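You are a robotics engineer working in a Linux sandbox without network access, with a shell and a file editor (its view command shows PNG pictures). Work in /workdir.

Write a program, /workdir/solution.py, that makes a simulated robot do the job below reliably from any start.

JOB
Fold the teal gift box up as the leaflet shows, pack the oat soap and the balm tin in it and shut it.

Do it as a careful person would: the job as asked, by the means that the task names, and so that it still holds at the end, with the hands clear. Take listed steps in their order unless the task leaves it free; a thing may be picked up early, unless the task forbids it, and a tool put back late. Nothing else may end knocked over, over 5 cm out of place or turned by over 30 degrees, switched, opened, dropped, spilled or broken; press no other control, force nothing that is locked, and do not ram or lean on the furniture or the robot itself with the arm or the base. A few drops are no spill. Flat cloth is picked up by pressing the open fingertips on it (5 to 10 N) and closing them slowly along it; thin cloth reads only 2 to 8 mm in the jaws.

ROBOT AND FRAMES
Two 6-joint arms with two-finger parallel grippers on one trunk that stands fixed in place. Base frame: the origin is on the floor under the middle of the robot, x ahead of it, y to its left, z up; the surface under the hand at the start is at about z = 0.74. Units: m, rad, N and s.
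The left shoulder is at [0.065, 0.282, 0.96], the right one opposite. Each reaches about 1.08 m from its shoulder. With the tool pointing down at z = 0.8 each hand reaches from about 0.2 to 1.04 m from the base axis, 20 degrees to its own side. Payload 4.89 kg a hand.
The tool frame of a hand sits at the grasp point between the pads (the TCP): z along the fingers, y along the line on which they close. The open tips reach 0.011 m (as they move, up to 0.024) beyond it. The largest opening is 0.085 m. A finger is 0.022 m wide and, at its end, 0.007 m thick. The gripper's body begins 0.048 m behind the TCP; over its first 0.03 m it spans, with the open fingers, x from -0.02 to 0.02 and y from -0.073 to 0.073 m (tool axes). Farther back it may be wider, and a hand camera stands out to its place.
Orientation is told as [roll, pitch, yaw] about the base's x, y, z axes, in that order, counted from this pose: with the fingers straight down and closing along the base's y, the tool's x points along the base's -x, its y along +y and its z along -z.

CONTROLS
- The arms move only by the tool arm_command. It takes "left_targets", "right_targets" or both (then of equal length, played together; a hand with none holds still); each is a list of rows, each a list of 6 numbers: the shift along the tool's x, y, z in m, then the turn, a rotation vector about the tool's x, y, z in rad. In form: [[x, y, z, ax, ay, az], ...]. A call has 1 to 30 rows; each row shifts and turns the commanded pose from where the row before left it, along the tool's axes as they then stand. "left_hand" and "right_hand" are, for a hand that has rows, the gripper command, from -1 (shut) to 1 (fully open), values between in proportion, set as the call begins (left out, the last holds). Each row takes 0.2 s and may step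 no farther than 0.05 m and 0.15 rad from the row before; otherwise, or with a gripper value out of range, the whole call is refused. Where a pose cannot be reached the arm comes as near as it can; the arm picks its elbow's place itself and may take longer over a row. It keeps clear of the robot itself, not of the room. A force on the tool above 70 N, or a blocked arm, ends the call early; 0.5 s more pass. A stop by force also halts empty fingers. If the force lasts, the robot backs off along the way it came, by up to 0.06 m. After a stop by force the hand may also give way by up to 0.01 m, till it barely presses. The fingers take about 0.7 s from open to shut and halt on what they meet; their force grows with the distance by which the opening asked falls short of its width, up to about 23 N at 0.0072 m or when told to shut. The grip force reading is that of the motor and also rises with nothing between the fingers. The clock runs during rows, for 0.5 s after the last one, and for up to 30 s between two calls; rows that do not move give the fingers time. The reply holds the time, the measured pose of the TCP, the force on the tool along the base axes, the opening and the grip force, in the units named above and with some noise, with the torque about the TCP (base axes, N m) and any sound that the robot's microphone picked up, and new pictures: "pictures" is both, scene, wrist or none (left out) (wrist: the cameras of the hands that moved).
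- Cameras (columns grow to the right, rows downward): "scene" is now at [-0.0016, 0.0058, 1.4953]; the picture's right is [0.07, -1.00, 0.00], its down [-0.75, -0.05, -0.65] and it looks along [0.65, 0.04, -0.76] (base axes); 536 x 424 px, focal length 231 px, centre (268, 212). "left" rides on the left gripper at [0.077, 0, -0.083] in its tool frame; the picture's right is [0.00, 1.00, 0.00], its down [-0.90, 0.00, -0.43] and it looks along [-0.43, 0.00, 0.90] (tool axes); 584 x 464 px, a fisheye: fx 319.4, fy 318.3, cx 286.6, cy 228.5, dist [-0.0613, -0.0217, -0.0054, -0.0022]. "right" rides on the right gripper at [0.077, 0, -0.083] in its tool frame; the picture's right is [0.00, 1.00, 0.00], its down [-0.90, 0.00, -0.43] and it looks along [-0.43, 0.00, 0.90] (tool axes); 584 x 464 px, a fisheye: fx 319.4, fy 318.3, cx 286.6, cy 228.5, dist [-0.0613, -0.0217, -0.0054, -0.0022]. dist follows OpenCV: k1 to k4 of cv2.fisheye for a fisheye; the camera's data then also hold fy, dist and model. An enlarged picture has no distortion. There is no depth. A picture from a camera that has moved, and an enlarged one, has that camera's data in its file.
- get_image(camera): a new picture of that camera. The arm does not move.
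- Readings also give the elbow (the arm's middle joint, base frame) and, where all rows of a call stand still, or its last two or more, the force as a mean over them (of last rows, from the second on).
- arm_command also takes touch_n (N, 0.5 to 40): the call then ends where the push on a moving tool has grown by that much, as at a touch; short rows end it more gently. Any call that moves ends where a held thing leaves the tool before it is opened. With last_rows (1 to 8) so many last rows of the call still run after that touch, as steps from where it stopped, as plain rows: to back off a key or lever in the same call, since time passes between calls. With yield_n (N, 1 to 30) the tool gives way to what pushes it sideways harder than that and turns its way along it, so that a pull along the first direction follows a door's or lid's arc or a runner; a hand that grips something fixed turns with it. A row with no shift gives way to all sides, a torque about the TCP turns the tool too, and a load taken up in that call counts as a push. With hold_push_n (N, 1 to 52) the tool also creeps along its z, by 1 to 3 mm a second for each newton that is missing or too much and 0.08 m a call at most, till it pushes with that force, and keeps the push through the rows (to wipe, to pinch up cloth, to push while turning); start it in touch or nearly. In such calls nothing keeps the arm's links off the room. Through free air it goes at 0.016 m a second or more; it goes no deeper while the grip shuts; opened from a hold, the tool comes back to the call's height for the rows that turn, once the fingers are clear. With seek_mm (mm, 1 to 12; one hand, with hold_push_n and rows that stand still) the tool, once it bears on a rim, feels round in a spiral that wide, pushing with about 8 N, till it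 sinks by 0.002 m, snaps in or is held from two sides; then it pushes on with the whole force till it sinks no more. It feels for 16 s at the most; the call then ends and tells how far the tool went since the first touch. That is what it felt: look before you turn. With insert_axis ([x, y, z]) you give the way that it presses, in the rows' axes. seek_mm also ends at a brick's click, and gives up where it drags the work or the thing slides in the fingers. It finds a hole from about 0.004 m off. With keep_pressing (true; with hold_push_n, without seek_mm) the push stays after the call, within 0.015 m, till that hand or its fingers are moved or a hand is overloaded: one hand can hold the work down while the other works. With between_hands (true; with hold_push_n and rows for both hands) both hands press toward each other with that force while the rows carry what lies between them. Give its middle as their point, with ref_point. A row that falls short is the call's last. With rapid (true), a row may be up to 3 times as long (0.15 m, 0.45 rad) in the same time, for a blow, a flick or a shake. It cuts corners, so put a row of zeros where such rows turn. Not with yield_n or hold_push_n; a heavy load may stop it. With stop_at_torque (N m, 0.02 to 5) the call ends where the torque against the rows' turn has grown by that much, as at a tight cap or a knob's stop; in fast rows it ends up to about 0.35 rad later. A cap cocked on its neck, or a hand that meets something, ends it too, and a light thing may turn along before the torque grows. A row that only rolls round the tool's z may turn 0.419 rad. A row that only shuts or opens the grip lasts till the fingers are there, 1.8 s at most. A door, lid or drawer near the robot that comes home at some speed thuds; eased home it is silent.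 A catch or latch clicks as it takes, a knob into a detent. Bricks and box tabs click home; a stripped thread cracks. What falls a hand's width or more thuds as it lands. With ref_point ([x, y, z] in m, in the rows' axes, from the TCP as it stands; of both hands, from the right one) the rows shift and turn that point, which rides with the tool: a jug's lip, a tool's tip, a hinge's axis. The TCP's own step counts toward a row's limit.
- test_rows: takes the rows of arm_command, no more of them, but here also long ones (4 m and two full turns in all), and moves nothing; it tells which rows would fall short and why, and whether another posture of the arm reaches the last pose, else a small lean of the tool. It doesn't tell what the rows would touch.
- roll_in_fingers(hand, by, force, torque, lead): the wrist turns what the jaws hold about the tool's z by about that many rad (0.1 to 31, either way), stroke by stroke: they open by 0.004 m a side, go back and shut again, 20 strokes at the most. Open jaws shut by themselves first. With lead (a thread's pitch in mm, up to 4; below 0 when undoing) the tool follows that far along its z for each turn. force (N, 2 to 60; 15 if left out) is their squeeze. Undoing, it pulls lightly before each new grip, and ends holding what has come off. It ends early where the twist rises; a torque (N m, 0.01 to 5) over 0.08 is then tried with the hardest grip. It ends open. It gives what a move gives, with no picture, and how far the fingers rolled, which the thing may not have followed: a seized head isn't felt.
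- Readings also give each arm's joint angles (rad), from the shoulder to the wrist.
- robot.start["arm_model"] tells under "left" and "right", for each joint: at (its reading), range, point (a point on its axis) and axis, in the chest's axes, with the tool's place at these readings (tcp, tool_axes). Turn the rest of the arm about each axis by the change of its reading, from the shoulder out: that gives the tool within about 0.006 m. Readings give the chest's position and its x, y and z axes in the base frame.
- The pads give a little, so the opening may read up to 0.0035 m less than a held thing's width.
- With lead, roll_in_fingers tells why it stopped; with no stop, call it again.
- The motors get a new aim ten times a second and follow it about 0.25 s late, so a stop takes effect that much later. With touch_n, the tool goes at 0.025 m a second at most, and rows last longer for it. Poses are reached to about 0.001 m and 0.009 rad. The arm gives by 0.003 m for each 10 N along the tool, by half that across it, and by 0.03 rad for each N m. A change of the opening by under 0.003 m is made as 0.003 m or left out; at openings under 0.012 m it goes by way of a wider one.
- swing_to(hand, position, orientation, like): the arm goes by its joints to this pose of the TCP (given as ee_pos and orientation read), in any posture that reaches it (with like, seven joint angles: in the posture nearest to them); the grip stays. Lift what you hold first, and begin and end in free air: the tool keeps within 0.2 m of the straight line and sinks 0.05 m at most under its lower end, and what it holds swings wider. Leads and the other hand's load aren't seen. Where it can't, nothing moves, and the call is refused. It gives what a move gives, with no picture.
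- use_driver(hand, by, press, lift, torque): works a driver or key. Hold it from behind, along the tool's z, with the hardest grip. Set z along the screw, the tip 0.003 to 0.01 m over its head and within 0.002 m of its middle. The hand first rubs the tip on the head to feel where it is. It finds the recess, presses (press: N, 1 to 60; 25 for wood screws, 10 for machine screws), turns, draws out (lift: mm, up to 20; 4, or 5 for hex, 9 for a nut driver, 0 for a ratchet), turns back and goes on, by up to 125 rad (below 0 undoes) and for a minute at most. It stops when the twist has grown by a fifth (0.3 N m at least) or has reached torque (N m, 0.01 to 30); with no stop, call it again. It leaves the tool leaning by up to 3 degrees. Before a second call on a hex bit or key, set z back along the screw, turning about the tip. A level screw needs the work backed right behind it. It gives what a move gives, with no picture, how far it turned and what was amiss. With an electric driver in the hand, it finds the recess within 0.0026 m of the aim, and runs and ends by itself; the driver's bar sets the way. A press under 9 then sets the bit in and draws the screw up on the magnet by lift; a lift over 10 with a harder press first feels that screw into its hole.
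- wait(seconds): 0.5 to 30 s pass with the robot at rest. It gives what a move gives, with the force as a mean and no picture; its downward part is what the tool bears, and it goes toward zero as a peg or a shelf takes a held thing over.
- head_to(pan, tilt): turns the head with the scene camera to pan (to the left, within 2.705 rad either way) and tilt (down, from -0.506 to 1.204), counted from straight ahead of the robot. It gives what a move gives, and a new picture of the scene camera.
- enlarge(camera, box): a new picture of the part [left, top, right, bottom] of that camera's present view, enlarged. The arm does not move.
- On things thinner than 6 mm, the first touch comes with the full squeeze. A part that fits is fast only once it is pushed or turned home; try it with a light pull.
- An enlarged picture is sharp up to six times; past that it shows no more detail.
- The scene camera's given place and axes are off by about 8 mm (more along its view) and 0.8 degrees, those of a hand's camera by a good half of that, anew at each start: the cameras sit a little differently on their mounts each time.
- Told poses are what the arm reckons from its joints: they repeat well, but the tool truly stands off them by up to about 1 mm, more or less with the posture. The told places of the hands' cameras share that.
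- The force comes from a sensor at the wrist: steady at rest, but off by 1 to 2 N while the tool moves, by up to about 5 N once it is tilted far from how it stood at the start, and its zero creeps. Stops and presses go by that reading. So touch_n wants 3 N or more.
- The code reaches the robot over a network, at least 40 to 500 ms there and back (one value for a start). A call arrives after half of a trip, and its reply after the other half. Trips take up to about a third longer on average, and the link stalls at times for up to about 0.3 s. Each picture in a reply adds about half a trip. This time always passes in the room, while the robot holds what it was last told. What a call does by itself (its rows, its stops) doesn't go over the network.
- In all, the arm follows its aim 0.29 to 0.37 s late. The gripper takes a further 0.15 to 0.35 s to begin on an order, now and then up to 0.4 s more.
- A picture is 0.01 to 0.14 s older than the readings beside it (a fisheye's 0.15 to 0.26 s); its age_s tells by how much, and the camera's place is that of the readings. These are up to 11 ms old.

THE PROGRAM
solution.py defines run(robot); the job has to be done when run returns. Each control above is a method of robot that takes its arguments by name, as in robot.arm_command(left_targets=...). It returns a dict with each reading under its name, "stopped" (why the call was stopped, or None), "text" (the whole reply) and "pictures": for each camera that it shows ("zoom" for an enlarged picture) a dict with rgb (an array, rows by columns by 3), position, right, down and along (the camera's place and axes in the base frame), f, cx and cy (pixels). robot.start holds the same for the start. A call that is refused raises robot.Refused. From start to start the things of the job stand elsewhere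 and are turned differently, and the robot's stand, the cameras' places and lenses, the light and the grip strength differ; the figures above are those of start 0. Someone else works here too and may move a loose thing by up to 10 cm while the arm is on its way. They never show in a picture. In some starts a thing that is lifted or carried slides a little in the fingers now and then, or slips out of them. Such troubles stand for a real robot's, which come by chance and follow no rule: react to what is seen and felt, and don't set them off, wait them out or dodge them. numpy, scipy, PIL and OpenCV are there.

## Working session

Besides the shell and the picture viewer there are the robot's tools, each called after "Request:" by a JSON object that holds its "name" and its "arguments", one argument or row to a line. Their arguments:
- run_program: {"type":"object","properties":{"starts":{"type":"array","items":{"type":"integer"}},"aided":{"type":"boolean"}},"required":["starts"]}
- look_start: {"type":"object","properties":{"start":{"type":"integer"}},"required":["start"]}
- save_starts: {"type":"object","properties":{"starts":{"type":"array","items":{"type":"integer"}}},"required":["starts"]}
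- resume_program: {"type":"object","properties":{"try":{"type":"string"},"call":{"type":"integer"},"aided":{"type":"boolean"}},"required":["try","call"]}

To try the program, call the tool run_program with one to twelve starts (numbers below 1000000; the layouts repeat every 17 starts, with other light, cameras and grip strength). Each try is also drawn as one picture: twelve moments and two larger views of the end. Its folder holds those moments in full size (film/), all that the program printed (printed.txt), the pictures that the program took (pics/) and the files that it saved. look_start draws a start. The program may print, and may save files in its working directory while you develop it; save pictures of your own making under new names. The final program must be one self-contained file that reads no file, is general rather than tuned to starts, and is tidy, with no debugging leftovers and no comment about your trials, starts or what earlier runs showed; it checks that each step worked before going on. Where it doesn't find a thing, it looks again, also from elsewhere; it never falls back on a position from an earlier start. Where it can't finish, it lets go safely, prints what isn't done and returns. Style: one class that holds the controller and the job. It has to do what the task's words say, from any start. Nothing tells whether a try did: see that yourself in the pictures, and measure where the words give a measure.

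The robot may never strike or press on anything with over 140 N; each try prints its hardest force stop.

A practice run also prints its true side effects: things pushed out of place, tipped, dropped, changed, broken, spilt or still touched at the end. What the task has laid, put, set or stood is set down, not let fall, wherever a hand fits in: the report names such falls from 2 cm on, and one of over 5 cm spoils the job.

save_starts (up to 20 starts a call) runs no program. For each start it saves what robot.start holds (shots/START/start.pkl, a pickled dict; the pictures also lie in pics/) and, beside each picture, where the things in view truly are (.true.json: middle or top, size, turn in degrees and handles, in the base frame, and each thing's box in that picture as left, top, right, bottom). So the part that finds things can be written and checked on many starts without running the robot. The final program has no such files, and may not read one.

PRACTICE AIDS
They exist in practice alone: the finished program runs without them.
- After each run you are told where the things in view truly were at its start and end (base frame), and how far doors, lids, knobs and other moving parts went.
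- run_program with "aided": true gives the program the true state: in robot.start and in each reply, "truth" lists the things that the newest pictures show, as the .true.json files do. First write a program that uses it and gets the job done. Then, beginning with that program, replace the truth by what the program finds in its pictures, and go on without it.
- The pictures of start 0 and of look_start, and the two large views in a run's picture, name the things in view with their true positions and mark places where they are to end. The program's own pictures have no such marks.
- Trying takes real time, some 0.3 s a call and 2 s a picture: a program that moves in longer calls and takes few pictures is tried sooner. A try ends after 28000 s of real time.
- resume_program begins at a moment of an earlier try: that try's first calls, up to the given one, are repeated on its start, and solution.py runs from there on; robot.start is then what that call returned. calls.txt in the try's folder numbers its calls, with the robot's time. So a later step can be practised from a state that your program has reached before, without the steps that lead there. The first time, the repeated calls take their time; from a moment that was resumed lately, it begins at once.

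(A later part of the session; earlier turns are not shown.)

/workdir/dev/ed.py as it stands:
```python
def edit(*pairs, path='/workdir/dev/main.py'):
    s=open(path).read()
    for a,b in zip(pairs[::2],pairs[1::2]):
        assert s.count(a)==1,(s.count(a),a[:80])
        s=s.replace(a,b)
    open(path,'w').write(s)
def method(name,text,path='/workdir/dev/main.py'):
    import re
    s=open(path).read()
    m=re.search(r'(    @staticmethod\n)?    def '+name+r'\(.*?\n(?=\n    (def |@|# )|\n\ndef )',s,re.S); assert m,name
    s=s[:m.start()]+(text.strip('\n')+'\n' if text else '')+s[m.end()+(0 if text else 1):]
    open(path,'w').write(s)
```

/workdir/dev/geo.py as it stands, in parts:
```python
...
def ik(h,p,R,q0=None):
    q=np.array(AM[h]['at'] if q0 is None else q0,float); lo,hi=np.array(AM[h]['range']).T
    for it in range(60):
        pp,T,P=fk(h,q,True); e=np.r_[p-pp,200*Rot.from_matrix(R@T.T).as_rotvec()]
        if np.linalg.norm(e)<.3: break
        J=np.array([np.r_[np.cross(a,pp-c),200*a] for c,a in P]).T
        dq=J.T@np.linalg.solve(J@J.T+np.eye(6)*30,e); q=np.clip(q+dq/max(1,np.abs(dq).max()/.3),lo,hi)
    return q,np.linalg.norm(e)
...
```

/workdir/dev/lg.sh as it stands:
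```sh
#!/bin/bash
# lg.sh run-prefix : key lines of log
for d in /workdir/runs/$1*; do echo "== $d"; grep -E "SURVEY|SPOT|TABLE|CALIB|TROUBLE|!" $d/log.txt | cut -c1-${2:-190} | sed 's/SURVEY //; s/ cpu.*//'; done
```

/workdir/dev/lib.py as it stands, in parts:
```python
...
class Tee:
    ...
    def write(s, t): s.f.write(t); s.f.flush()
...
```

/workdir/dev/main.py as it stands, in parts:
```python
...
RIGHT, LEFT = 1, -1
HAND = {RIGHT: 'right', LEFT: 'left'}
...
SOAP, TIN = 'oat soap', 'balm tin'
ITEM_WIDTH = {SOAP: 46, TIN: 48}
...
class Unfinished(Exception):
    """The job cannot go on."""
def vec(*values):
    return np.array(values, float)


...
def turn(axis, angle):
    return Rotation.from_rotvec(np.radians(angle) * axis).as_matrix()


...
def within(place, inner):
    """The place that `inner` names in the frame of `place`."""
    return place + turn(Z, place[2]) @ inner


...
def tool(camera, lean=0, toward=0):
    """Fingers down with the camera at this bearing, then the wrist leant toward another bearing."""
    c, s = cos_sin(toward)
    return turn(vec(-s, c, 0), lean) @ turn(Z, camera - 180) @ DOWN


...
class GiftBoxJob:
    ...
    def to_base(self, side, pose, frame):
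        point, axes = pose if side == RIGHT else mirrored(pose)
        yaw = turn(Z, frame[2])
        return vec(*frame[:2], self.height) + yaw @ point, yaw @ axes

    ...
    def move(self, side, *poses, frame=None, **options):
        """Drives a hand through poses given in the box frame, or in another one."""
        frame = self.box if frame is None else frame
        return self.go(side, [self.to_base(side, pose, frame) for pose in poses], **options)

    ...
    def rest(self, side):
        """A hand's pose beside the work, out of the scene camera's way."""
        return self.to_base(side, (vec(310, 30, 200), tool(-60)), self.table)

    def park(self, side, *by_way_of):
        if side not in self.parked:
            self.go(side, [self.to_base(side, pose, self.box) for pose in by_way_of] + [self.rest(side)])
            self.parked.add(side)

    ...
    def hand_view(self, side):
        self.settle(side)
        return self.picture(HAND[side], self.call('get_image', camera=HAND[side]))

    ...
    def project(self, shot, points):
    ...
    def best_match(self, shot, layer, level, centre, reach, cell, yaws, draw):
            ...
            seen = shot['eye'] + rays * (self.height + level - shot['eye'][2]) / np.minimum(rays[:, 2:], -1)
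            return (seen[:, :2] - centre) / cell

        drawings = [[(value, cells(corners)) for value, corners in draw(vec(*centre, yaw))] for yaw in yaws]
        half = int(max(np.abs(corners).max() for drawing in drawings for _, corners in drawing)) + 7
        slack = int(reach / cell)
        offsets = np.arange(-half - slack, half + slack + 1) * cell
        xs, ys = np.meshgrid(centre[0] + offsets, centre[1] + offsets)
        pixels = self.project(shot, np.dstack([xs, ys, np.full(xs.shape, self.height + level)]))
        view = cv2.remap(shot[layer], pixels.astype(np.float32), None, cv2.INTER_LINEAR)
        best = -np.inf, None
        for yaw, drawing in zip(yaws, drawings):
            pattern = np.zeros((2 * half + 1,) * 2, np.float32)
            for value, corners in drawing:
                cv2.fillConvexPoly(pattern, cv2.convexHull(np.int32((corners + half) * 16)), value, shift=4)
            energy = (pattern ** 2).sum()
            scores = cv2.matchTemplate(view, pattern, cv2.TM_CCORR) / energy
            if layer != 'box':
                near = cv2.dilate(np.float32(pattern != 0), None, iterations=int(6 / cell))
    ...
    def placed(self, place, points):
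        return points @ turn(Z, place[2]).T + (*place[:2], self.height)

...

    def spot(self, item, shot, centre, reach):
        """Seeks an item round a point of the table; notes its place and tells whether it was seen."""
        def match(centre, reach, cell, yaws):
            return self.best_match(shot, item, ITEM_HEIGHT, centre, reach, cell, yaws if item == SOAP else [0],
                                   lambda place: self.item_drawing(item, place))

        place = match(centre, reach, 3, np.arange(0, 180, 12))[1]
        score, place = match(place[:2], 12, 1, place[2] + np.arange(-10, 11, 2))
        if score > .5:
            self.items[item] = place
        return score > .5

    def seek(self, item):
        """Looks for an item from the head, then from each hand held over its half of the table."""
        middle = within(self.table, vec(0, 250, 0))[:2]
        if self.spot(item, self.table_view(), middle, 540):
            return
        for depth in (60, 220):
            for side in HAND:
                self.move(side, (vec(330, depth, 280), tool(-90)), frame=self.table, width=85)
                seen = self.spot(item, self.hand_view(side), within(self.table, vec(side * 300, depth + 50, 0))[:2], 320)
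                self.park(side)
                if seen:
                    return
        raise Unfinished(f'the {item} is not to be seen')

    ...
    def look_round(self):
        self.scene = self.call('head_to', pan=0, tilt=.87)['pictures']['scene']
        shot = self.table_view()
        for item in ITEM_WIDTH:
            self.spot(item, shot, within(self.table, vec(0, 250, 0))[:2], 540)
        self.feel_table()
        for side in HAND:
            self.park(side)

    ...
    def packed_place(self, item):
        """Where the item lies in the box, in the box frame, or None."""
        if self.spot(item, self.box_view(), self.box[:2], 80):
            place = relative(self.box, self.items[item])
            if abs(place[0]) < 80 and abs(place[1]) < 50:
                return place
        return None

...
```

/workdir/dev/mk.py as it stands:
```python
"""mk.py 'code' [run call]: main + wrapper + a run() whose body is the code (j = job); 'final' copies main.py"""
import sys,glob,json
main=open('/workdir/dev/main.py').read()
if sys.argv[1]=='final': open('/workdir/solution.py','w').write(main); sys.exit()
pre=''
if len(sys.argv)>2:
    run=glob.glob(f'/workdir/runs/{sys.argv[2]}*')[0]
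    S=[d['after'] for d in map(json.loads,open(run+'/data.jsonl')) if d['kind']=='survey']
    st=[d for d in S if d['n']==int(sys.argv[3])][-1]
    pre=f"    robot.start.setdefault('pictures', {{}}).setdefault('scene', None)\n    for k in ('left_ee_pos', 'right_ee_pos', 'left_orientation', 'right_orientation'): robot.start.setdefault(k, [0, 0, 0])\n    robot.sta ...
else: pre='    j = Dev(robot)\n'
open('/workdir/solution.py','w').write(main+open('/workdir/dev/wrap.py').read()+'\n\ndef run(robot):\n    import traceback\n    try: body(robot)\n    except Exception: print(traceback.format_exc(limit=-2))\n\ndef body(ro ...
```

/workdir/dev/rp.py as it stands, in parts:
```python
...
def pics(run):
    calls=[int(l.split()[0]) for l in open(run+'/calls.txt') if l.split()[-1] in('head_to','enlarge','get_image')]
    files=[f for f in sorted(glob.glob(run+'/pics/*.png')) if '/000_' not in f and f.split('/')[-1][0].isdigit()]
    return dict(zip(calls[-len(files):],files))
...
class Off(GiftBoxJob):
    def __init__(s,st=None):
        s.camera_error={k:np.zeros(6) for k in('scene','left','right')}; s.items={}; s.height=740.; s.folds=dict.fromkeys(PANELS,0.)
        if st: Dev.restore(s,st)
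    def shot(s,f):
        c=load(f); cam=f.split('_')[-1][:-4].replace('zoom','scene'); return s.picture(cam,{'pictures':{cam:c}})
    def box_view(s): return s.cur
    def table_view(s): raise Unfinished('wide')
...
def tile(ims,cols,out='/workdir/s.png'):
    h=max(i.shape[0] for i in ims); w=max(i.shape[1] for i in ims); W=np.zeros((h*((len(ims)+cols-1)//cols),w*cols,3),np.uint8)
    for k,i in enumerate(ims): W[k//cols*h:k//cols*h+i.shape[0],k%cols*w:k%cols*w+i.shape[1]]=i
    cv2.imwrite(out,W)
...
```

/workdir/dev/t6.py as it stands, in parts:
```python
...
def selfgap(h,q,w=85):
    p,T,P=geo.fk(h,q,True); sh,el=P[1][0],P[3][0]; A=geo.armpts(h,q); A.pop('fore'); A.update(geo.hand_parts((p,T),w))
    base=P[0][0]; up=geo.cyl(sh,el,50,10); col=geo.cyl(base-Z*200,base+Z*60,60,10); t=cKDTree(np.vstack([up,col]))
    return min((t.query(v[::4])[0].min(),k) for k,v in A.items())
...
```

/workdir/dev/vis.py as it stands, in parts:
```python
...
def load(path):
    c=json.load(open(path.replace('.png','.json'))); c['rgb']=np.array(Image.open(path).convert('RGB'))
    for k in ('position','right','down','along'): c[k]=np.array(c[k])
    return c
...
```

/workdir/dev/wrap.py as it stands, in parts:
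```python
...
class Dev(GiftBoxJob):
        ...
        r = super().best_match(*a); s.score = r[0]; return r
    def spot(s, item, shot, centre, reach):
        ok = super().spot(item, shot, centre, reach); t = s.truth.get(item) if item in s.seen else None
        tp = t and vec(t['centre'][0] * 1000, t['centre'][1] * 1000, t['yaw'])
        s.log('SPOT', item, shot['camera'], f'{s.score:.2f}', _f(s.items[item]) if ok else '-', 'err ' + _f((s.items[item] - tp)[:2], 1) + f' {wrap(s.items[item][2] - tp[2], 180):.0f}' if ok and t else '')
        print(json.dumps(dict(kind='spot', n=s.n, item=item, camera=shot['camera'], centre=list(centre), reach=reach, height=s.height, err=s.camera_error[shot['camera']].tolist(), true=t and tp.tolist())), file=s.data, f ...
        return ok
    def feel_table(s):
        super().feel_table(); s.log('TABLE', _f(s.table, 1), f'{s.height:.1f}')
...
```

```bash
cd /workdir/dev; grep -nE "SPOT|take|TROUBLE|seek" ../runs/048_start41/log.txt | cut -c1-150 | head -60; ./lg.sh 048 | grep -E "==|SPOT|TROUBLE" | grep -v "start41" | cut -c1-100 | head -60
```

```text
1:[2 1s] SPOT oat soap scene 0.56 (451,427,142) err (-340.0,83.0) -66
2:[2 1s] SPOT balm tin scene 0.89 (764,-403,0) err (29.0,-17.0) 60
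221:[254 627s] take:688 L (-424,-219,117) err (0.1,0.4,-0.8) F (-1,-0,0) w82.5 
222:[256 628s] SPOT oat soap left 0.48 - 
223:[257 632s] take:690 L (-308,-54,201) err (-1.4,0.2,0.5) F (0,-1,0) w82.5 
224:[258 632s] SPOT oat soap scene 0.58 (446,422,142) err (-345.3,78.0) -66
225:[259 635s] take:688 L (-420,-225,118) err (-0.9,-0.2,0.3) F (-0,-1,0) w82.5 
226:[261 636s] SPOT oat soap left 0.49 - 
227:[262 639s] take:690 L (-308,-54,200) err (-0.9,-0.1,0.3) F (0,-0,-0) w82.5 
228:[263 639s] SPOT oat soap scene 0.56 (446,422,142) err (-345.3,78.0) -66
229:[264 642s] take:688 L (-419,-225,117) err (0.0,-0.2,-0.9) F (0,-0,-0) w82.5 
230:[266 643s] SPOT oat soap left 0.50 (508,550,118) err (-283.3,206.0) -90
231:[267 646s] take:688 L (-550,-164,119) err (0.1,-0.4,0.7) F (-0,-0,0) w82.5 
232:[269 648s] SPOT oat soap left 0.27 - 
233:[270 651s] take:690 L (-307,-53,200) err (0.1,0.9,-0.1) F (0,-1,-1) w82.5 
234:[271 651s] SPOT oat soap scene 0.57 (446,422,142) err (-345.3,78.0) -66
235:[272 654s] take:688 L (-419,-225,118) err (0.3,0.2,0.3) F (-0,-1,0) w82.5 
236:[274 655s] SPOT oat soap left 0.48 - 
237:[275 659s] take:690 L (-309,-55,201) err (-2.2,-0.5,0.6) F (0,-1,0) w82.5 
238:[276 659s] SPOT oat soap scene 0.55 (449,425,142) err (-342.3,81.0) -66
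239:[277 662s] take:688 L (-424,-222,118) err (-1.6,-0.5,0.1) F (-0,-0,-0) w82.5 
240:[279 663s] SPOT oat soap left 0.50 - 
241:[280 666s] take:690 L (-307,-54,201) err (0.2,-0.1,0.5) F (0,-1,-0) w82.5 
242:[280 666s] TROUBLE the oat soap could not be gripped
244:[282 666s] SPOT oat soap scene 0.03 - 
245:[283 666s] SPOT oat soap scene 0.58 (446,422,142) err (-345.3,78.0) -66
246:[284 670s] take:688 L (-419,-226,118) err (-0.1,-0.2,-0.1) F (-0,-0,0) w82.5 
247:[286 671s] SPOT oat soap left 0.49 - 
248:[287 674s] take:690 L (-306,-55,200) err (1.3,-0.4,0.1) F (-0,-1,-0) w82.5 
249:[288 674s] SPOT oat soap scene 0.54 (446,422,142) err (-345.3,78.0) -66
250:[289 677s] take:688 L (-419,-225,118) err (-0.1,-0.1,-0.1) F (-0,-1,0) w82.5 
251:[291 678s] SPOT oat soap left 0.48 - 
252:[292 681s] take:690 L (-307,-55,201) err (-0.3,-0.4,0.6) F (-0,-1,0) w82.5 
253:[293 681s] SPOT oat soap scene 0.55 (449,424,142) err (-342.3,80.0) -66
254:[294 684s] take:688 L (-421,-223,118) err (-0.2,-0.3,-0.3) F (-0,-1,0) w82.5 
255:[296 686s] SPOT oat soap left 0.48 - 
256:[297 688s] take:690 L (-306,-55,200) err (0.5,0.1,0.2) F (0,-1,-0) w82.5 
257:[298 688s] SPOT oat soap scene 0.56 (449,425,142) err (-342.3,81.0) -66
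258:[299 691s] take:688 L (-422,-223,117) err (0.1,-0.4,-0.5) F (-1,-0,0) w82.5 
259:[301 693s] SPOT oat soap left 0.48 - 
260:[302 696s] take:690 L (-307,-55,200) err (0.2,-0.1,0.0) F (0,-1,0) w82.5 
261:[303 696s] SPOT oat soap scene 0.54 (452,428,146) err (-339.3,84.0) -62
262:[304 698s] take:688 L (-425,-220,118) err (-0.4,0.2,0.4) F (-0,-0,1) w82.5 
263:[306 700s] SPOT oat soap left 0.43 - 
264:[307 702s] take:690 L (-307,-55,200) err (-0.6,-0.1,-0.2) F (0,-1,0) w82.5 
265:[308 702s] SPOT oat soap scene 0.55 (449,424,142) err (-342.3,80.0) -66
266:[309 705s] take:688 L (-421,-223,117) err (0.2,-0.6,-0.8) F (-1,-0,0) w82.5 
267:[311 707s] SPOT oat soap left 0.49 - 
268:[312 710s] take:690 L (-307,-54,201) err (-0.3,0.4,0.8) F (-0,-1,0) w82.5 
269:[312 710s] TROUBLE the oat soap could not be gripped
271:[314 710s] SPOT oat soap scene 0.03 - 
272:[315 710s] SPOT oat soap scene 0.56 (446,422,142) err (-345.3,78.0) -66
273:[316 714s] take:688 L (-419,-225,118) err (0.0,0.1,0.5) F (-0,-0,1) w82.5 
274:[318 715s] SPOT oat soap left 0.48 - 
275:[319 718s] take:690 L (-308,-55,200) err (-0.5,-0.7,-0.2) F (-0,-1,0) w82.5 
276:[320 718s] SPOT oat soap scene 0.58 (446,422,142) err (-345.3,78.0) -66
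277:[321 721s] take:688 L (-420,-225,117) err (-0.4,-0.3,-0.5) F (-0,0,1) w82.5 
278:[323 722s] SPOT oat soap left 0.49 - 
279:[324 725s] take:690 L (-307,-55,201) err (0.2,-0.1,0.5) F (0,-1,-0) w82.5 
280:[325 725s] SPOT oat soap scene 0.55 (449,424,142) err (-342.3,80.0) -66
== /workdir/runs/048_start34
[2 1s] SPOT oat soap scene 0.83 (734,322,84) err (19.0,13.0) 2
[2 1s] SPOT balm tin scene 0.90 (618,-232,0) err (24.0,-6.0) -32
[35 71s] SPOT oat soap left 0.81 (715,309,84) err (0.0,0.0) 2
[44 86s] SPOT oat soap left 0.75 (721,406,84) err (-0.6,0.1) 1
[48 94s] SPOT balm tin right 0.92 (596,-225,0) err (2.0,1.0) -32
[57 109s] SPOT balm tin right 0.91 (605,-379,0) err (2.1,1.0) -33
[271 612s] SPOT oat soap left 0.76 (721,407,84) err (-0.6,1.1) 1
[287 639s] SPOT oat soap scene 0.56 (560,46,0) err (0.4,-0.4) 2
[290 643s] SPOT balm tin right 0.91 (604,-380,0) err (1.1,-0.0) -33
[306 668s] SPOT balm tin scene 0.83 (565,-19,0) err (4.5,0.7) -37
== /workdir/runs/048_start36
[2 1s] SPOT oat soap scene 0.40 - 
[2 1s] SPOT balm tin scene 0.87 (810,-415,0) err (26.0,5.0) 17
[35 81s] SPOT oat soap scene 0.71 (829,315,-8) err (6.0,-0.3) 3
[38 88s] SPOT oat soap left 0.81 (825,314,170) err (2.0,-1.3) 1
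[47 104s] SPOT oat soap left 0.80 (824,378,170) err (0.8,-1.3) 0
[263 672s] SPOT oat soap left 0.80 (825,377,168) err (1.8,-2.3) -2
[279 703s] SPOT oat soap scene 0.65 (676,34,-6) err (4.1,-1.5) 0
[282 708s] SPOT balm tin right 0.92 (784,-421,0) err (0.0,-1.0) 17
[285 712s] SPOT balm tin right 0.91 (784,-421,0) err (0.0,-1.0) 17
[301 741s] SPOT balm tin scene 0.79 (676,-32,0) err (5.2,-2.1) 18
== /workdir/runs/048_start37
[2 1s] SPOT oat soap scene 0.66 (840,304,-10) err (5.0,10.0) 3
[2 1s] SPOT balm tin scene 0.86 (730,-229,0) err (-6.0,8.0) -42
[35 62s] SPOT oat soap left 0.79 (837,293,168) err (2.0,-1.0) 1
[44 76s] SPOT oat soap left 0.80 (725,378,168) err (1.8,-1.8) 1
[48 81s] SPOT balm tin right 0.92 (738,-238,0) err (2.0,-1.0) -42
[57 96s] SPOT balm tin right 0.93 (725,-381,0) err (1.8,-0.8) -41
[272 555s] SPOT oat soap left 0.80 (725,378,168) err (1.8,-1.8) 1
[288 579s] SPOT oat soap scene 0.57 (573,37,-2) err (3.5,-2.0) 3
[291 583s] SPOT balm tin right 0.92 (726,-380,0) err (2.8,0.2) -41
[307 605s] SPOT balm tin scene 0.83 (573,-29,0) err (6.6,-1.9) -42
== /workdir/runs/048_start39
[2 1s] SPOT oat soap scene 0.89 (813,419,126) err (14.0,10.0) -1
[2 1s] SPOT balm tin scene 0.90 (682,-231,0) err (19.0,7.0) 10
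[36 66s] SPOT balm tin right 0.93 (665,-238,0) err (2.0,0.0) 10
[45 80s] SPOT balm tin right 0.92 (655,-379,0) err (1.7,0.3) 11
[260 552s] SPOT oat soap left 0.76 (801,408,126) err (2.0,-1.0) -1
[276 575s] SPOT oat soap scene 0.60 (620,41,-4) err (3.6,-1.1) 1
[279 579s] SPOT balm tin right 0.92 (655,-379,0) err (1.7,0.3) 11
[295 601s] SPOT balm tin scene 0.80 (619,-24,0) err (5.6,-0.2) 11
== /workdir/runs/048_start40
[2 1s] SPOT oat soap scene 0.87 (619,232,126) err (18.0,7.0) -1
[2 1s] SPOT balm tin scene 0.88 (732,-370,0) err (15.0,-1.0) -33
[35 63s] SPOT oat soap left 0.70 (602,224,124) err (1.0,-1.0) -3
[44 77s] SPOT oat soap left 0.71 (604,376,126) err (0.9,-0.6) 0
[249 528s] SPOT oat soap left 0.70 (603,376,126) err (-0.1,-0.6) 0
[265 552s] SPOT oat soap scene 0.56 (572,44,-2) err (4.5,-0.1) 2
[268 556s] SPOT balm tin right 0.92 (718,-369,0) err (1.0,0.0) -33
[284 578s] SPOT balm tin scene 0.82 (573,-22,0) err (6.7,-0.2) -35
[2 1s] SPOT oat soap scene 0.56 (451,427,142) err (-340.0,83.0) -66
[2 1s] SPOT balm tin scene 0.89 (764,-403,0) err (29.0,-17.0) 60
[256 628s] SPOT oat soap left 0.48 - 
[258 632s] SPOT oat soap scene 0.58 (446,422,142) err (-345.3,78.0) -66
[261 636s] SPOT oat soap left 0.49 - 
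[263 639s] SPOT oat soap scene 0.56 (446,422,142) err (-345.3,78.0) -66
[266 643s] SPOT oat soap left 0.50 (508,550,118) err (-283.3,206.0) -90
[269 648s] SPOT oat soap left 0.27 - 
[271 651s] SPOT oat soap scene 0.57 (446,422,142) err (-345.3,78.0) -66
```

```bash
cd /workdir/dev; cat sp.py; ls ../runs/048_start41/pics | head -50 | tr '\n' ' '; python3 - <<'EOF'
from rp import *
P=pics('/workdir/runs/048_start41')
a=[cv2.imread(P[k]) for k in (2,256,258)]
j=Off(); s=j.shot(P[258]); L=np.clip(128+s[SOAP]*600,0,255).astype(np.uint8)
a.append(cv2.cvtColor(L,cv2.COLOR_GRAY2BGR))
print([x.shape for x in a])
tile(a,2)
EOF
```

```text
from rp import *
ims=[]; R={}; fal=[]
for run,P,d in records(sys.argv[1].split(','),'spot'):
    if not d['true']: continue
    j=Off(); j.height=d['height']; shot=j.shot(P[max(k for k in P if k<=d['n'])]); j.camera_error[shot['camera']]=vec(*d['err']); item=d['item']; t=vec(*d['true'])
    sc=[]; bm=j.best_match
    def rec(*a): r=bm(*a); sc.append(r); return r
    j.best_match=rec; j.spot(item,shot,vec(*d['centre']),d['reach']); s1,p1=sc[-1]
    px=j.project(shot,np.array([[*t[:2],750.],[t[0],t[1]+48,750.]])); r=np.linalg.norm(px[1]-px[0])
    crop=cv2.getRectSubPix(shot['rgb'],(int(r*2.6),)*2,tuple(px[0])); lay=cv2.getRectSubPix(shot[item],(int(r*2.6),)*2,tuple(px[0]))
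    cv2.circle(shot[item],tuple(np.int32(px[0])),int(r),0,-1); j.spot(item,shot,vec(*d['centre']),d['reach']); s2,p2=sc[-1]
    if run.startswith('043_start16') and shot['camera']!='scene': continue
    q=j.project(shot,np.array([*p2[:2],750.])); fal.append((-s2,cv2.resize(cv2.getRectSubPix(shot['rgb'],(int(r*4),)*2,tuple(q))[...,::-1],(130,130))))
    R.setdefault((item,shot['camera']=='scene'),[]).append((s1,s2,np.linalg.norm(p1[:2]-t[:2]),abs(wrap(p1[2]-t[2],180))*(item==SOAP),f"{run}:{d['n']}"))
    if item==SOAP: ims.append((s1,np.vstack([cv2.resize(crop[...,::-1],(130,130)),cv2.cvtColor(np.uint8(np.clip(128+cv2.resize(lay,(130,130))*600,0,255)),cv2.COLOR_GRAY2BGR)])))
for k,v in R.items():
    a=np.array([x[:4] for x in v]); print(k,len(v),'true min %.2f med %.2f | false max %.2f med %.2f | err max %.1f med %.1f yaw max %.0f'%(a[:,0].min(),np.median(a[:,0]),a[:,1].max(),np.median(a[:,1]),a[:,2].max(),np.median(a[:,2]),a[:,3].max()),v[a[:,0].argmin()][4],v[a[:,1].argmax()][4],v[a[:,2].argmax()][4])
tile([i for s,i in sorted(ims,key=lambda x:x[0])][:5]+[i for s,i in sorted(fal,key=lambda x:x[0])][:5],10)
000_left.json 000_left.png 000_right.json 000_right.png 000_scene.json 000_scene.png 001_scene.json 001_scene.png 002_zoom.json 002_zoom.png 029_right.json 029_right.png 033_right.json 033_right.png 038_left.json 038_left.png 042_left.json 042_left.png 044_zoom.json 044_zoom.png 046_zoom.json 046_zoom.png 047_zoom.json 047_zoom.png 051_zoom.json 051_zoom.png 059_zoom.json 059_zoom.png 063_zoom.json 063_zoom.png 070_zoom.json 070_zoom.png 074_zoom.json 074_zoom.png 082_zoom.json 082_zoom.png 085_zoom.json 085_zoom.png 092_zoom.json 092_zoom.png 096_right.json 096_right.png 100_right.json 100_right.png 104_left.json 104_left.png 108_left.json 108_left.png 110_zoom.json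 110_zoom.png [(424, 536, 3), (464, 584, 3), (424, 536, 3), (424, 536, 3)]
```

View /workdir/s.png

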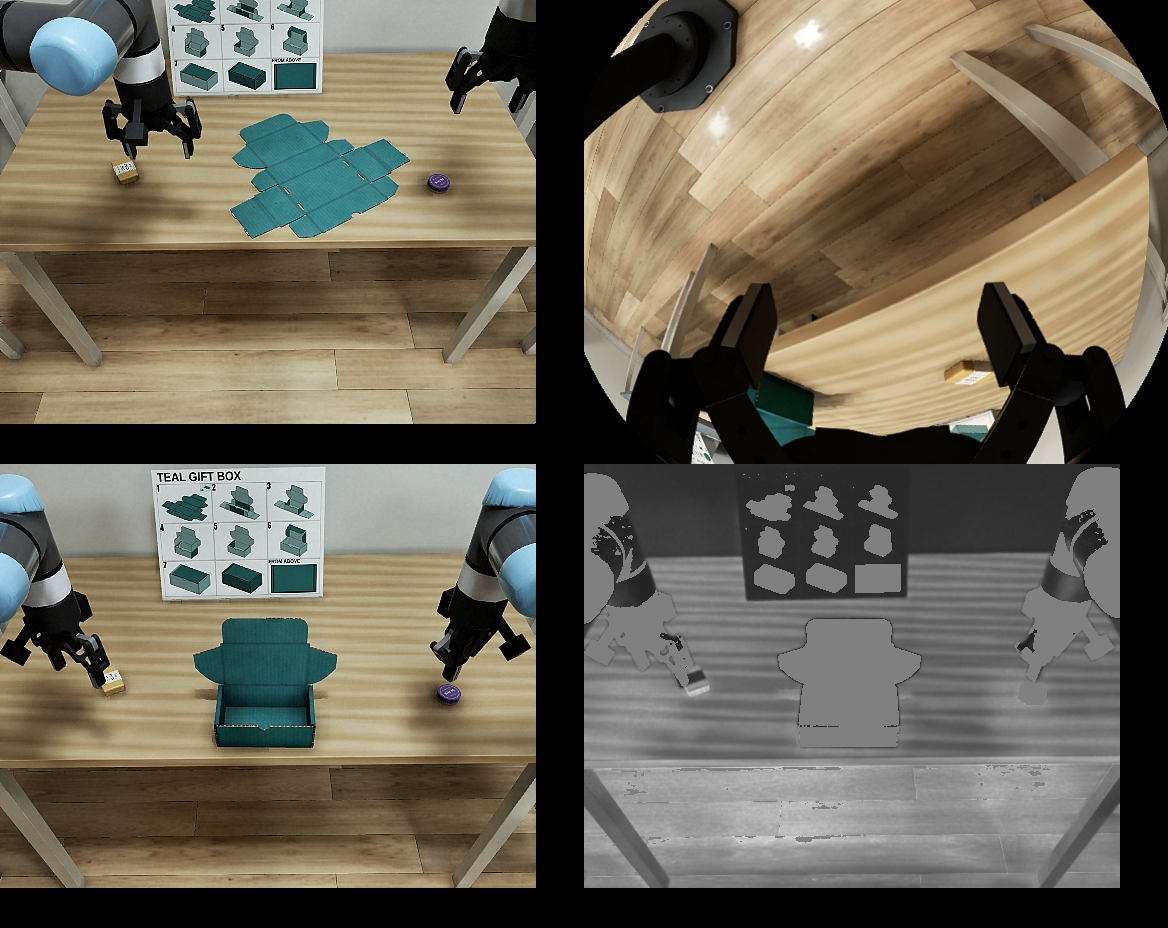

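```bash
cd /workdir/dev; cat > t7.py <<'EOF'
from rp import *
out=[]; ims=[]
for run in sorted(glob.glob('/workdir/runs/04[5678]*')):
    P=pics(run); L=[json.loads(l) for l in open(run+'/data.jsonl')]
    T={d['item']:d['true'] for d in L[:2] if d['kind']=='spot' and d['true']}
    hv=[k for k in sorted(P) if 'zoom' not in P[k] and 'scene' not in P[k]][:4]
    for k in hv:
        j=Off(); shot=j.shot(P[k])
        for item,t in T.items():
            t=vec(*t); d=np.linalg.norm(t[:2]-shot['eye'][:2])
            if d>480: continue
            sc=[]; bm=j.best_match
            def rec(*a): r=bm(*a); sc.append(r); return r
            j.best_match=rec; j.spot(item,shot,t[:2]+(30,-20),100); j.best_match=bm
            s,p=sc[-1]; px=j.project(shot,np.array([*t[:2],750.]))
            out.append((item,d,s,np.linalg.norm(p[:2]-t[:2]),px))
for item in (SOAP,TIN):
    o=sorted([x for x in out if x[0]==item],key=lambda x:x[1])
    print(item,' '.join(f'{d:.0f}:{s:.2f}'+('!' if e>25 else '') for _,d,s,e,px in o if 0<px[0]<584 and 0<px[1]<464))
EOF
python3 t7.py
```

```text
oat soap 38:0.84 39:0.84 107:0.74 165:0.68 165:0.67 192:0.86 236:0.67 236:0.67 249:0.67 249:0.67 251:0.89 251:0.89 335:0.49 335:0.52 341:0.52 342:0.74 345:0.51 359:0.58 366:0.20 389:0.52 389:0.53 399:0.63 400:0.63 408:0.54 408:0.54 424:0.23 425:0.41 428:0.84 433:0.08! 454:0.15! 455:0.41 464:0.63 472:0.52 474:0.50 478:0.07! 479:0.57
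balm tin 93:0.86 108:0.91! 112:0.90 139:0.86! 188:0.90 190:0.86 207:0.83! 210:0.90 246:0.90 247:0.90 253:0.87 254:0.87 288:0.87 307:0.15 311:0.39 341:0.84 342:0.85 344:0.87 360:0.86 362:0.84 364:0.85 373:0.85 376:0.85 377:0.85 378:0.89 388:0.54 390:0.78 396:0.86 408:0.83 408:0.83 420:0.83 421:0.82 425:0.83 427:0.85 459:0.85 460:0.86
```

```bash
cd /workdir/dev; grep -E "^\[(28[0-9]) " ../runs/048_start36/log.txt | cut -c1-170; grep -h "left the tool\|slid\|slip" ../runs/04[78]*/log.txt | cut -c1-200 | head; cat dry.py | head -70
```

```text
[280 707s] take:688 R (407,147,116) err (-1.1,0.4,-1.5) F (-0,-1,0) w82.8 
[282 708s] SPOT balm tin right 0.92 (784,-421,0) err (0.0,-1.0) 17
[283 710s] take:688 R (415,121,118) err (0.4,0.1,0.1) F (1,0,0) w82.8 
[285 712s] SPOT balm tin right 0.91 (784,-421,0) err (0.0,-1.0) 17
[286 714s] take:693 R (415,121,68) err (0.5,0.0,0.4) F (0,0,0) w82.8 
[287 717s] take:694 R (415,121,27) err (0.5,0.0,-0.0) F (1,0,0) w82.8 
[288 720s] take:695 R (415,121,28) err (0.6,0.0,0.3) F (1,0,0) w47.6 
[289 721s] pack:1018 R (415,121,36) err (0.5,-0.1,-0.4) F (1,-0,-0) w47.6 
import sys, inspect, pickle, numpy as np
import geo, t6, main as M
from scipy.spatial import cKDTree
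from scipy.spatial.transform import Rotation as Rot
def short(n):
    m={'front wall':'FW','back wall':'BW','flap':'TF','lid':'lid','base':'base'}
    if n in m: return m[n]
    a=n.split(); return a[0][0].upper()+('LW' if a[1]=='wing' else (a[1][0]+a[2][0]).upper())
class Fake:
    class Refused(Exception): pass
    def __init__(s,n):
        s.start=pickle.load(open(f'/workdir/shots/{n}/start.pkl','rb')); s.r=dict(s.start); s.log=[]; s.t=0
        s.pose={h:(np.array(s.r[h+'_ee_pos'])*1000,M.DOWN.copy()) for h in('left','right')}; s.w={'left':85,'right':85}
    def wait(s,seconds): s.t+=seconds; return s.r
    def arm_command(s,**k):
        if 'left_targets' in k and 'right_targets' in k:
            assert len(k['left_targets'])==len(k['right_targets']); t=s.t
            s.arm_command(**{a:b for a,b in k.items() if a.startswith('left')}); s.t=t; s.log[-1]['both']=1
            s.arm_command(**{a:b for a,b in k.items() if a.startswith('right')}); s.log[-1]['both']=1; return s.r
        h='left' if 'left_targets' in k else 'right'; p,R=s.pose[h]; rows=[]
        if h+'_hand' in k: assert abs(k[h+'_hand'])<=1; s.w[h]=(k[h+'_hand']+1)*42.5
        for r in k[h+'_targets']:
            assert np.linalg.norm(r[:3])<.05 and np.linalg.norm(r[3:])<.15
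            p=p+R@np.array(r[:3])*1000; R=R@Rot.from_rotvec(r[3:]).as_matrix(); rows.append((p,R))
        s.pose[h]=p,R; s.t+=.2*len(rows)+.9; o='left' if h=='right' else 'right'
        fr=[f for f in inspect.stack() if f.filename.endswith('main.py') and f.function not in('call','drive','go','approach','move','park','grip')][0]
        s.log.append(dict(h=h,rows=rows,w=s.w[h],other=s.pose[o],ow=s.w[o],at=f'{fr.function}:{fr.lineno}',box=s.job.box.copy(),folds=dict(s.job.folds),step=s.job.nstep))
        s.r=dict(s.r,stopped=None); s.r[h+'_ee_pos']=p/1000; s.r[h+'_orientation']=Rot.from_matrix(R@M.DOWN).as_euler('xyz'); s.r[h+'_grip_width']=max(s.w[h],3)/1000
        return s.r
class Dry(M.GiftBoxJob):
    nstep=0
    def look_round(s):
        for side in M.HAND: s.park(side)
    def survey(s,*a): s.nstep+=1; s.post[s.nstep-1]=dict(s.folds); s.clicks=2
    def check_still(s): pass
    def hand_view(s,side): pass
    def box_view(s): pass
    def table_view(s): raise TypeError
    def holds(s,*a): return True
    def calibrate(s):
        try: super().calibrate()
        except (TypeError,AttributeError,KeyError): s.camera_error['scene']+=1
    def spot(s,item,shot,centre,reach): s.items[item]=np.r_[centre,s.yaws[item]]; return True
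    def packed_place(s,item): s.items[item]=M.within(s.box,M.vec(-40,0,0)); return 1
def dry(n,edge,only=None,lim=6):
    import json
    t={x['name']:x for x in json.load(open(f'/workdir/shots/{n}/pics/000_scene.true.json'))['things']}; pl=lambda k:np.r_[np.array(t[k]['centre'][:2])*1000,t[k]['yaw']]
    r=Fake(n); j=r.job=Dry(r); j.post={}; j.table=M.vec(edge,0,-90); j.box=pl('teal gift box'); j.items={k:pl(k) for k in M.ITEM_WIDTH}; j.yaws={k:pl(k)[2] for k in M.ITEM_WIDTH}
    j.run(); print('calls',len(r.log),'time',round(r.t))
    q={h:np.array(r.start[h+'_joint angles']) for h in('left','right')}
    for L in r.log:
        h=L['h']; o='left' if h=='right' else 'right'; out={}
        chk=only is None or L['at'].split(':')[0] in only or only=='ik'
        def note(k,v):
            out[k]=min(out.get(k,99),v)
        oa=cKDTree(np.vstack([*geo.armpts(o,q[o]).values(),*geo.hand_parts(L['other'],L['ow']).values()])[::3]) if chk else None
        for i,(p,R) in enumerate(L['rows']):
            q[h],e=geo.ik(h,p,R,q[h])
            if not chk: continue
            if e>1: note('UNREACH',-e)
            if abs(np.sin(q[h][5]))<.15: note('sing',abs(np.sin(q[h][5]))*100)
            if i%2 and i<len(L['rows'])-1: continue
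            A=geo.armpts(h,q[h]); d=oa.query(np.vstack([*A.values(),*geo.hand_parts((p,R),L['w']).values()])[::5],distance_upper_bound=30)[0].min()
            if d<22 and (not L.get('both') or h=='right' and i==len(L['rows'])-1): note('other',d)
            for k,P in A.items():
                P=P[P[:,0]>edge]
                if len(P) and P[:,2].min()<765: note(k+':table',P[:,2].min()-740)
            if np.hypot(*(p[:2]-(60,420 if h=='left' else -420)))<520 and t6.selfgap(h,q[h])[0]<70: note('self',t6.selfgap(h,q[h])[0])
            if only=='ik' or L['at'].startswith('drag'): continue
            B=M.turn(M.Z,L['box'][2]); loc=(B.T@(p-np.r_[L['box'][:2],740]),B.T@R)
```

```bash
cd /workdir/dev; python3 - <<'EOF'
from ed import *
edit("""        pixels = self.project(shot, np.dstack([xs, ys, np.full(xs.shape, self.height + level)]))
        view = cv2.remap(shot[layer], pixels.astype(np.float32), None, cv2.INTER_LINEAR)
""","""        grid = np.dstack([xs, ys, np.full(xs.shape, self.height + level)])
        view = cv2.remap(shot[layer], self.project(shot, grid).astype(np.float32), None, cv2.INTER_LINEAR)
        if layer != 'box':
            view *= (grid - self.placed(self.table, 0 * Z)) @ turn(Z, self.table[2]) @ Y > 0  # leaves out the floor
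""",
"def spot(self, item, shot, centre, reach):","def spot(self, item, shot, centre, reach, least=.5):",
"""        if score > .5:
            self.items[item] = place
        return score > .5
""","""        if score > least:
            self.items[item] = place
        return score > least
""",
"""        shot = self.table_view()
        for item in ITEM_WIDTH:
            self.spot(item, shot, within(self.table, vec(0, 250, 0))[:2], 540)
        self.feel_table()""","""        self.feel_table()""",
"if self.spot(item, self.box_view(), self.box[:2], 80):","if self.spot(item, self.box_view(), self.box[:2], 80, least=.3):")
method('seek','''
    def seek(self, item):
        """Looks for an item with each hand held over its half of the table, from one place after another."""
        for x, depth in ((330, 200), (170, 170), (430, 110)):
            for side in (LEFT, RIGHT):
                self.move(side, (vec(x, depth, 290), tool(-90)), frame=self.table, width=85)
                seen = self.spot(item, self.hand_view(side), within(self.table, vec(side * x, depth, 0))[:2], 250)
                self.park(side)
                if seen:
                    return
        raise Unfinished(f'the {item} is not to be seen')
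''')
s=open('wrap.py').read()
s=s.replace("def spot(s, item, shot, centre, reach):\n        ok = super().spot(item, shot, centre, reach)","def spot(s, item, shot, centre, reach, **k):\n        ok = super().spot(item, shot, centre, reach, **k)").replace("height=s.height, err=s.camera_error[shot","height=s.height, table=s.table.tolist(), err=s.camera_error[shot")
open('wrap.py','w').write(s)
s=open('rp.py').read().replace("s.height=740.; ","s.height=740.; s.table=vec(430,0,-90); "); open('rp.py','w').write(s)
s=open('sp.py').read().replace("j.height=d['height']; ","j.height=d['height']; j.table=vec(*d.get('table',j.table)); "); open('sp.py','w').write(s)
EOF
python3 - <<'EOF'
import geo,t6,numpy as np,pickle,main as M
st=pickle.load(open('/workdir/shots/0/start.pkl','rb'))
for edge in (430,630):
    j=M.GiftBoxJob.__new__(M.GiftBoxJob); j.height=740; j.table=M.vec(edge,0,-90)
    for side,h in M.HAND.items():
        q=np.array(st[h+'_joint angles']); q,_=geo.ik(h,*j.rest(side),q)
        for x,d in ((330, 200), (170, 170), (430, 110)):
            q2,e=geo.ik(h,*j.to_base(side,(M.vec(x,d,290),M.tool(-90)),j.table),q); print(edge,h,x,d,round(e,2),round(t6.selfgap(h,q2)[0]),end=' | ')
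        print()
EOF
python3 mk.py "j.run()"
```

```text
430 right 330 200 0.02 290 | 430 right 170 170 0.02 292 | 430 right 430 110 0.01 266 | 
430 left 330 200 0.02 290 | 430 left 170 170 0.02 292 | 430 left 430 110 0.01 266 | 
630 right 330 200 0.02 302 | 630 right 170 170 0.08 303 | 630 right 430 110 0.0 295 | 
630 left 330 200 0.02 302 | 630 left 170 170 0.08 303 | 630 left 430 110 0.0 295 | 
```

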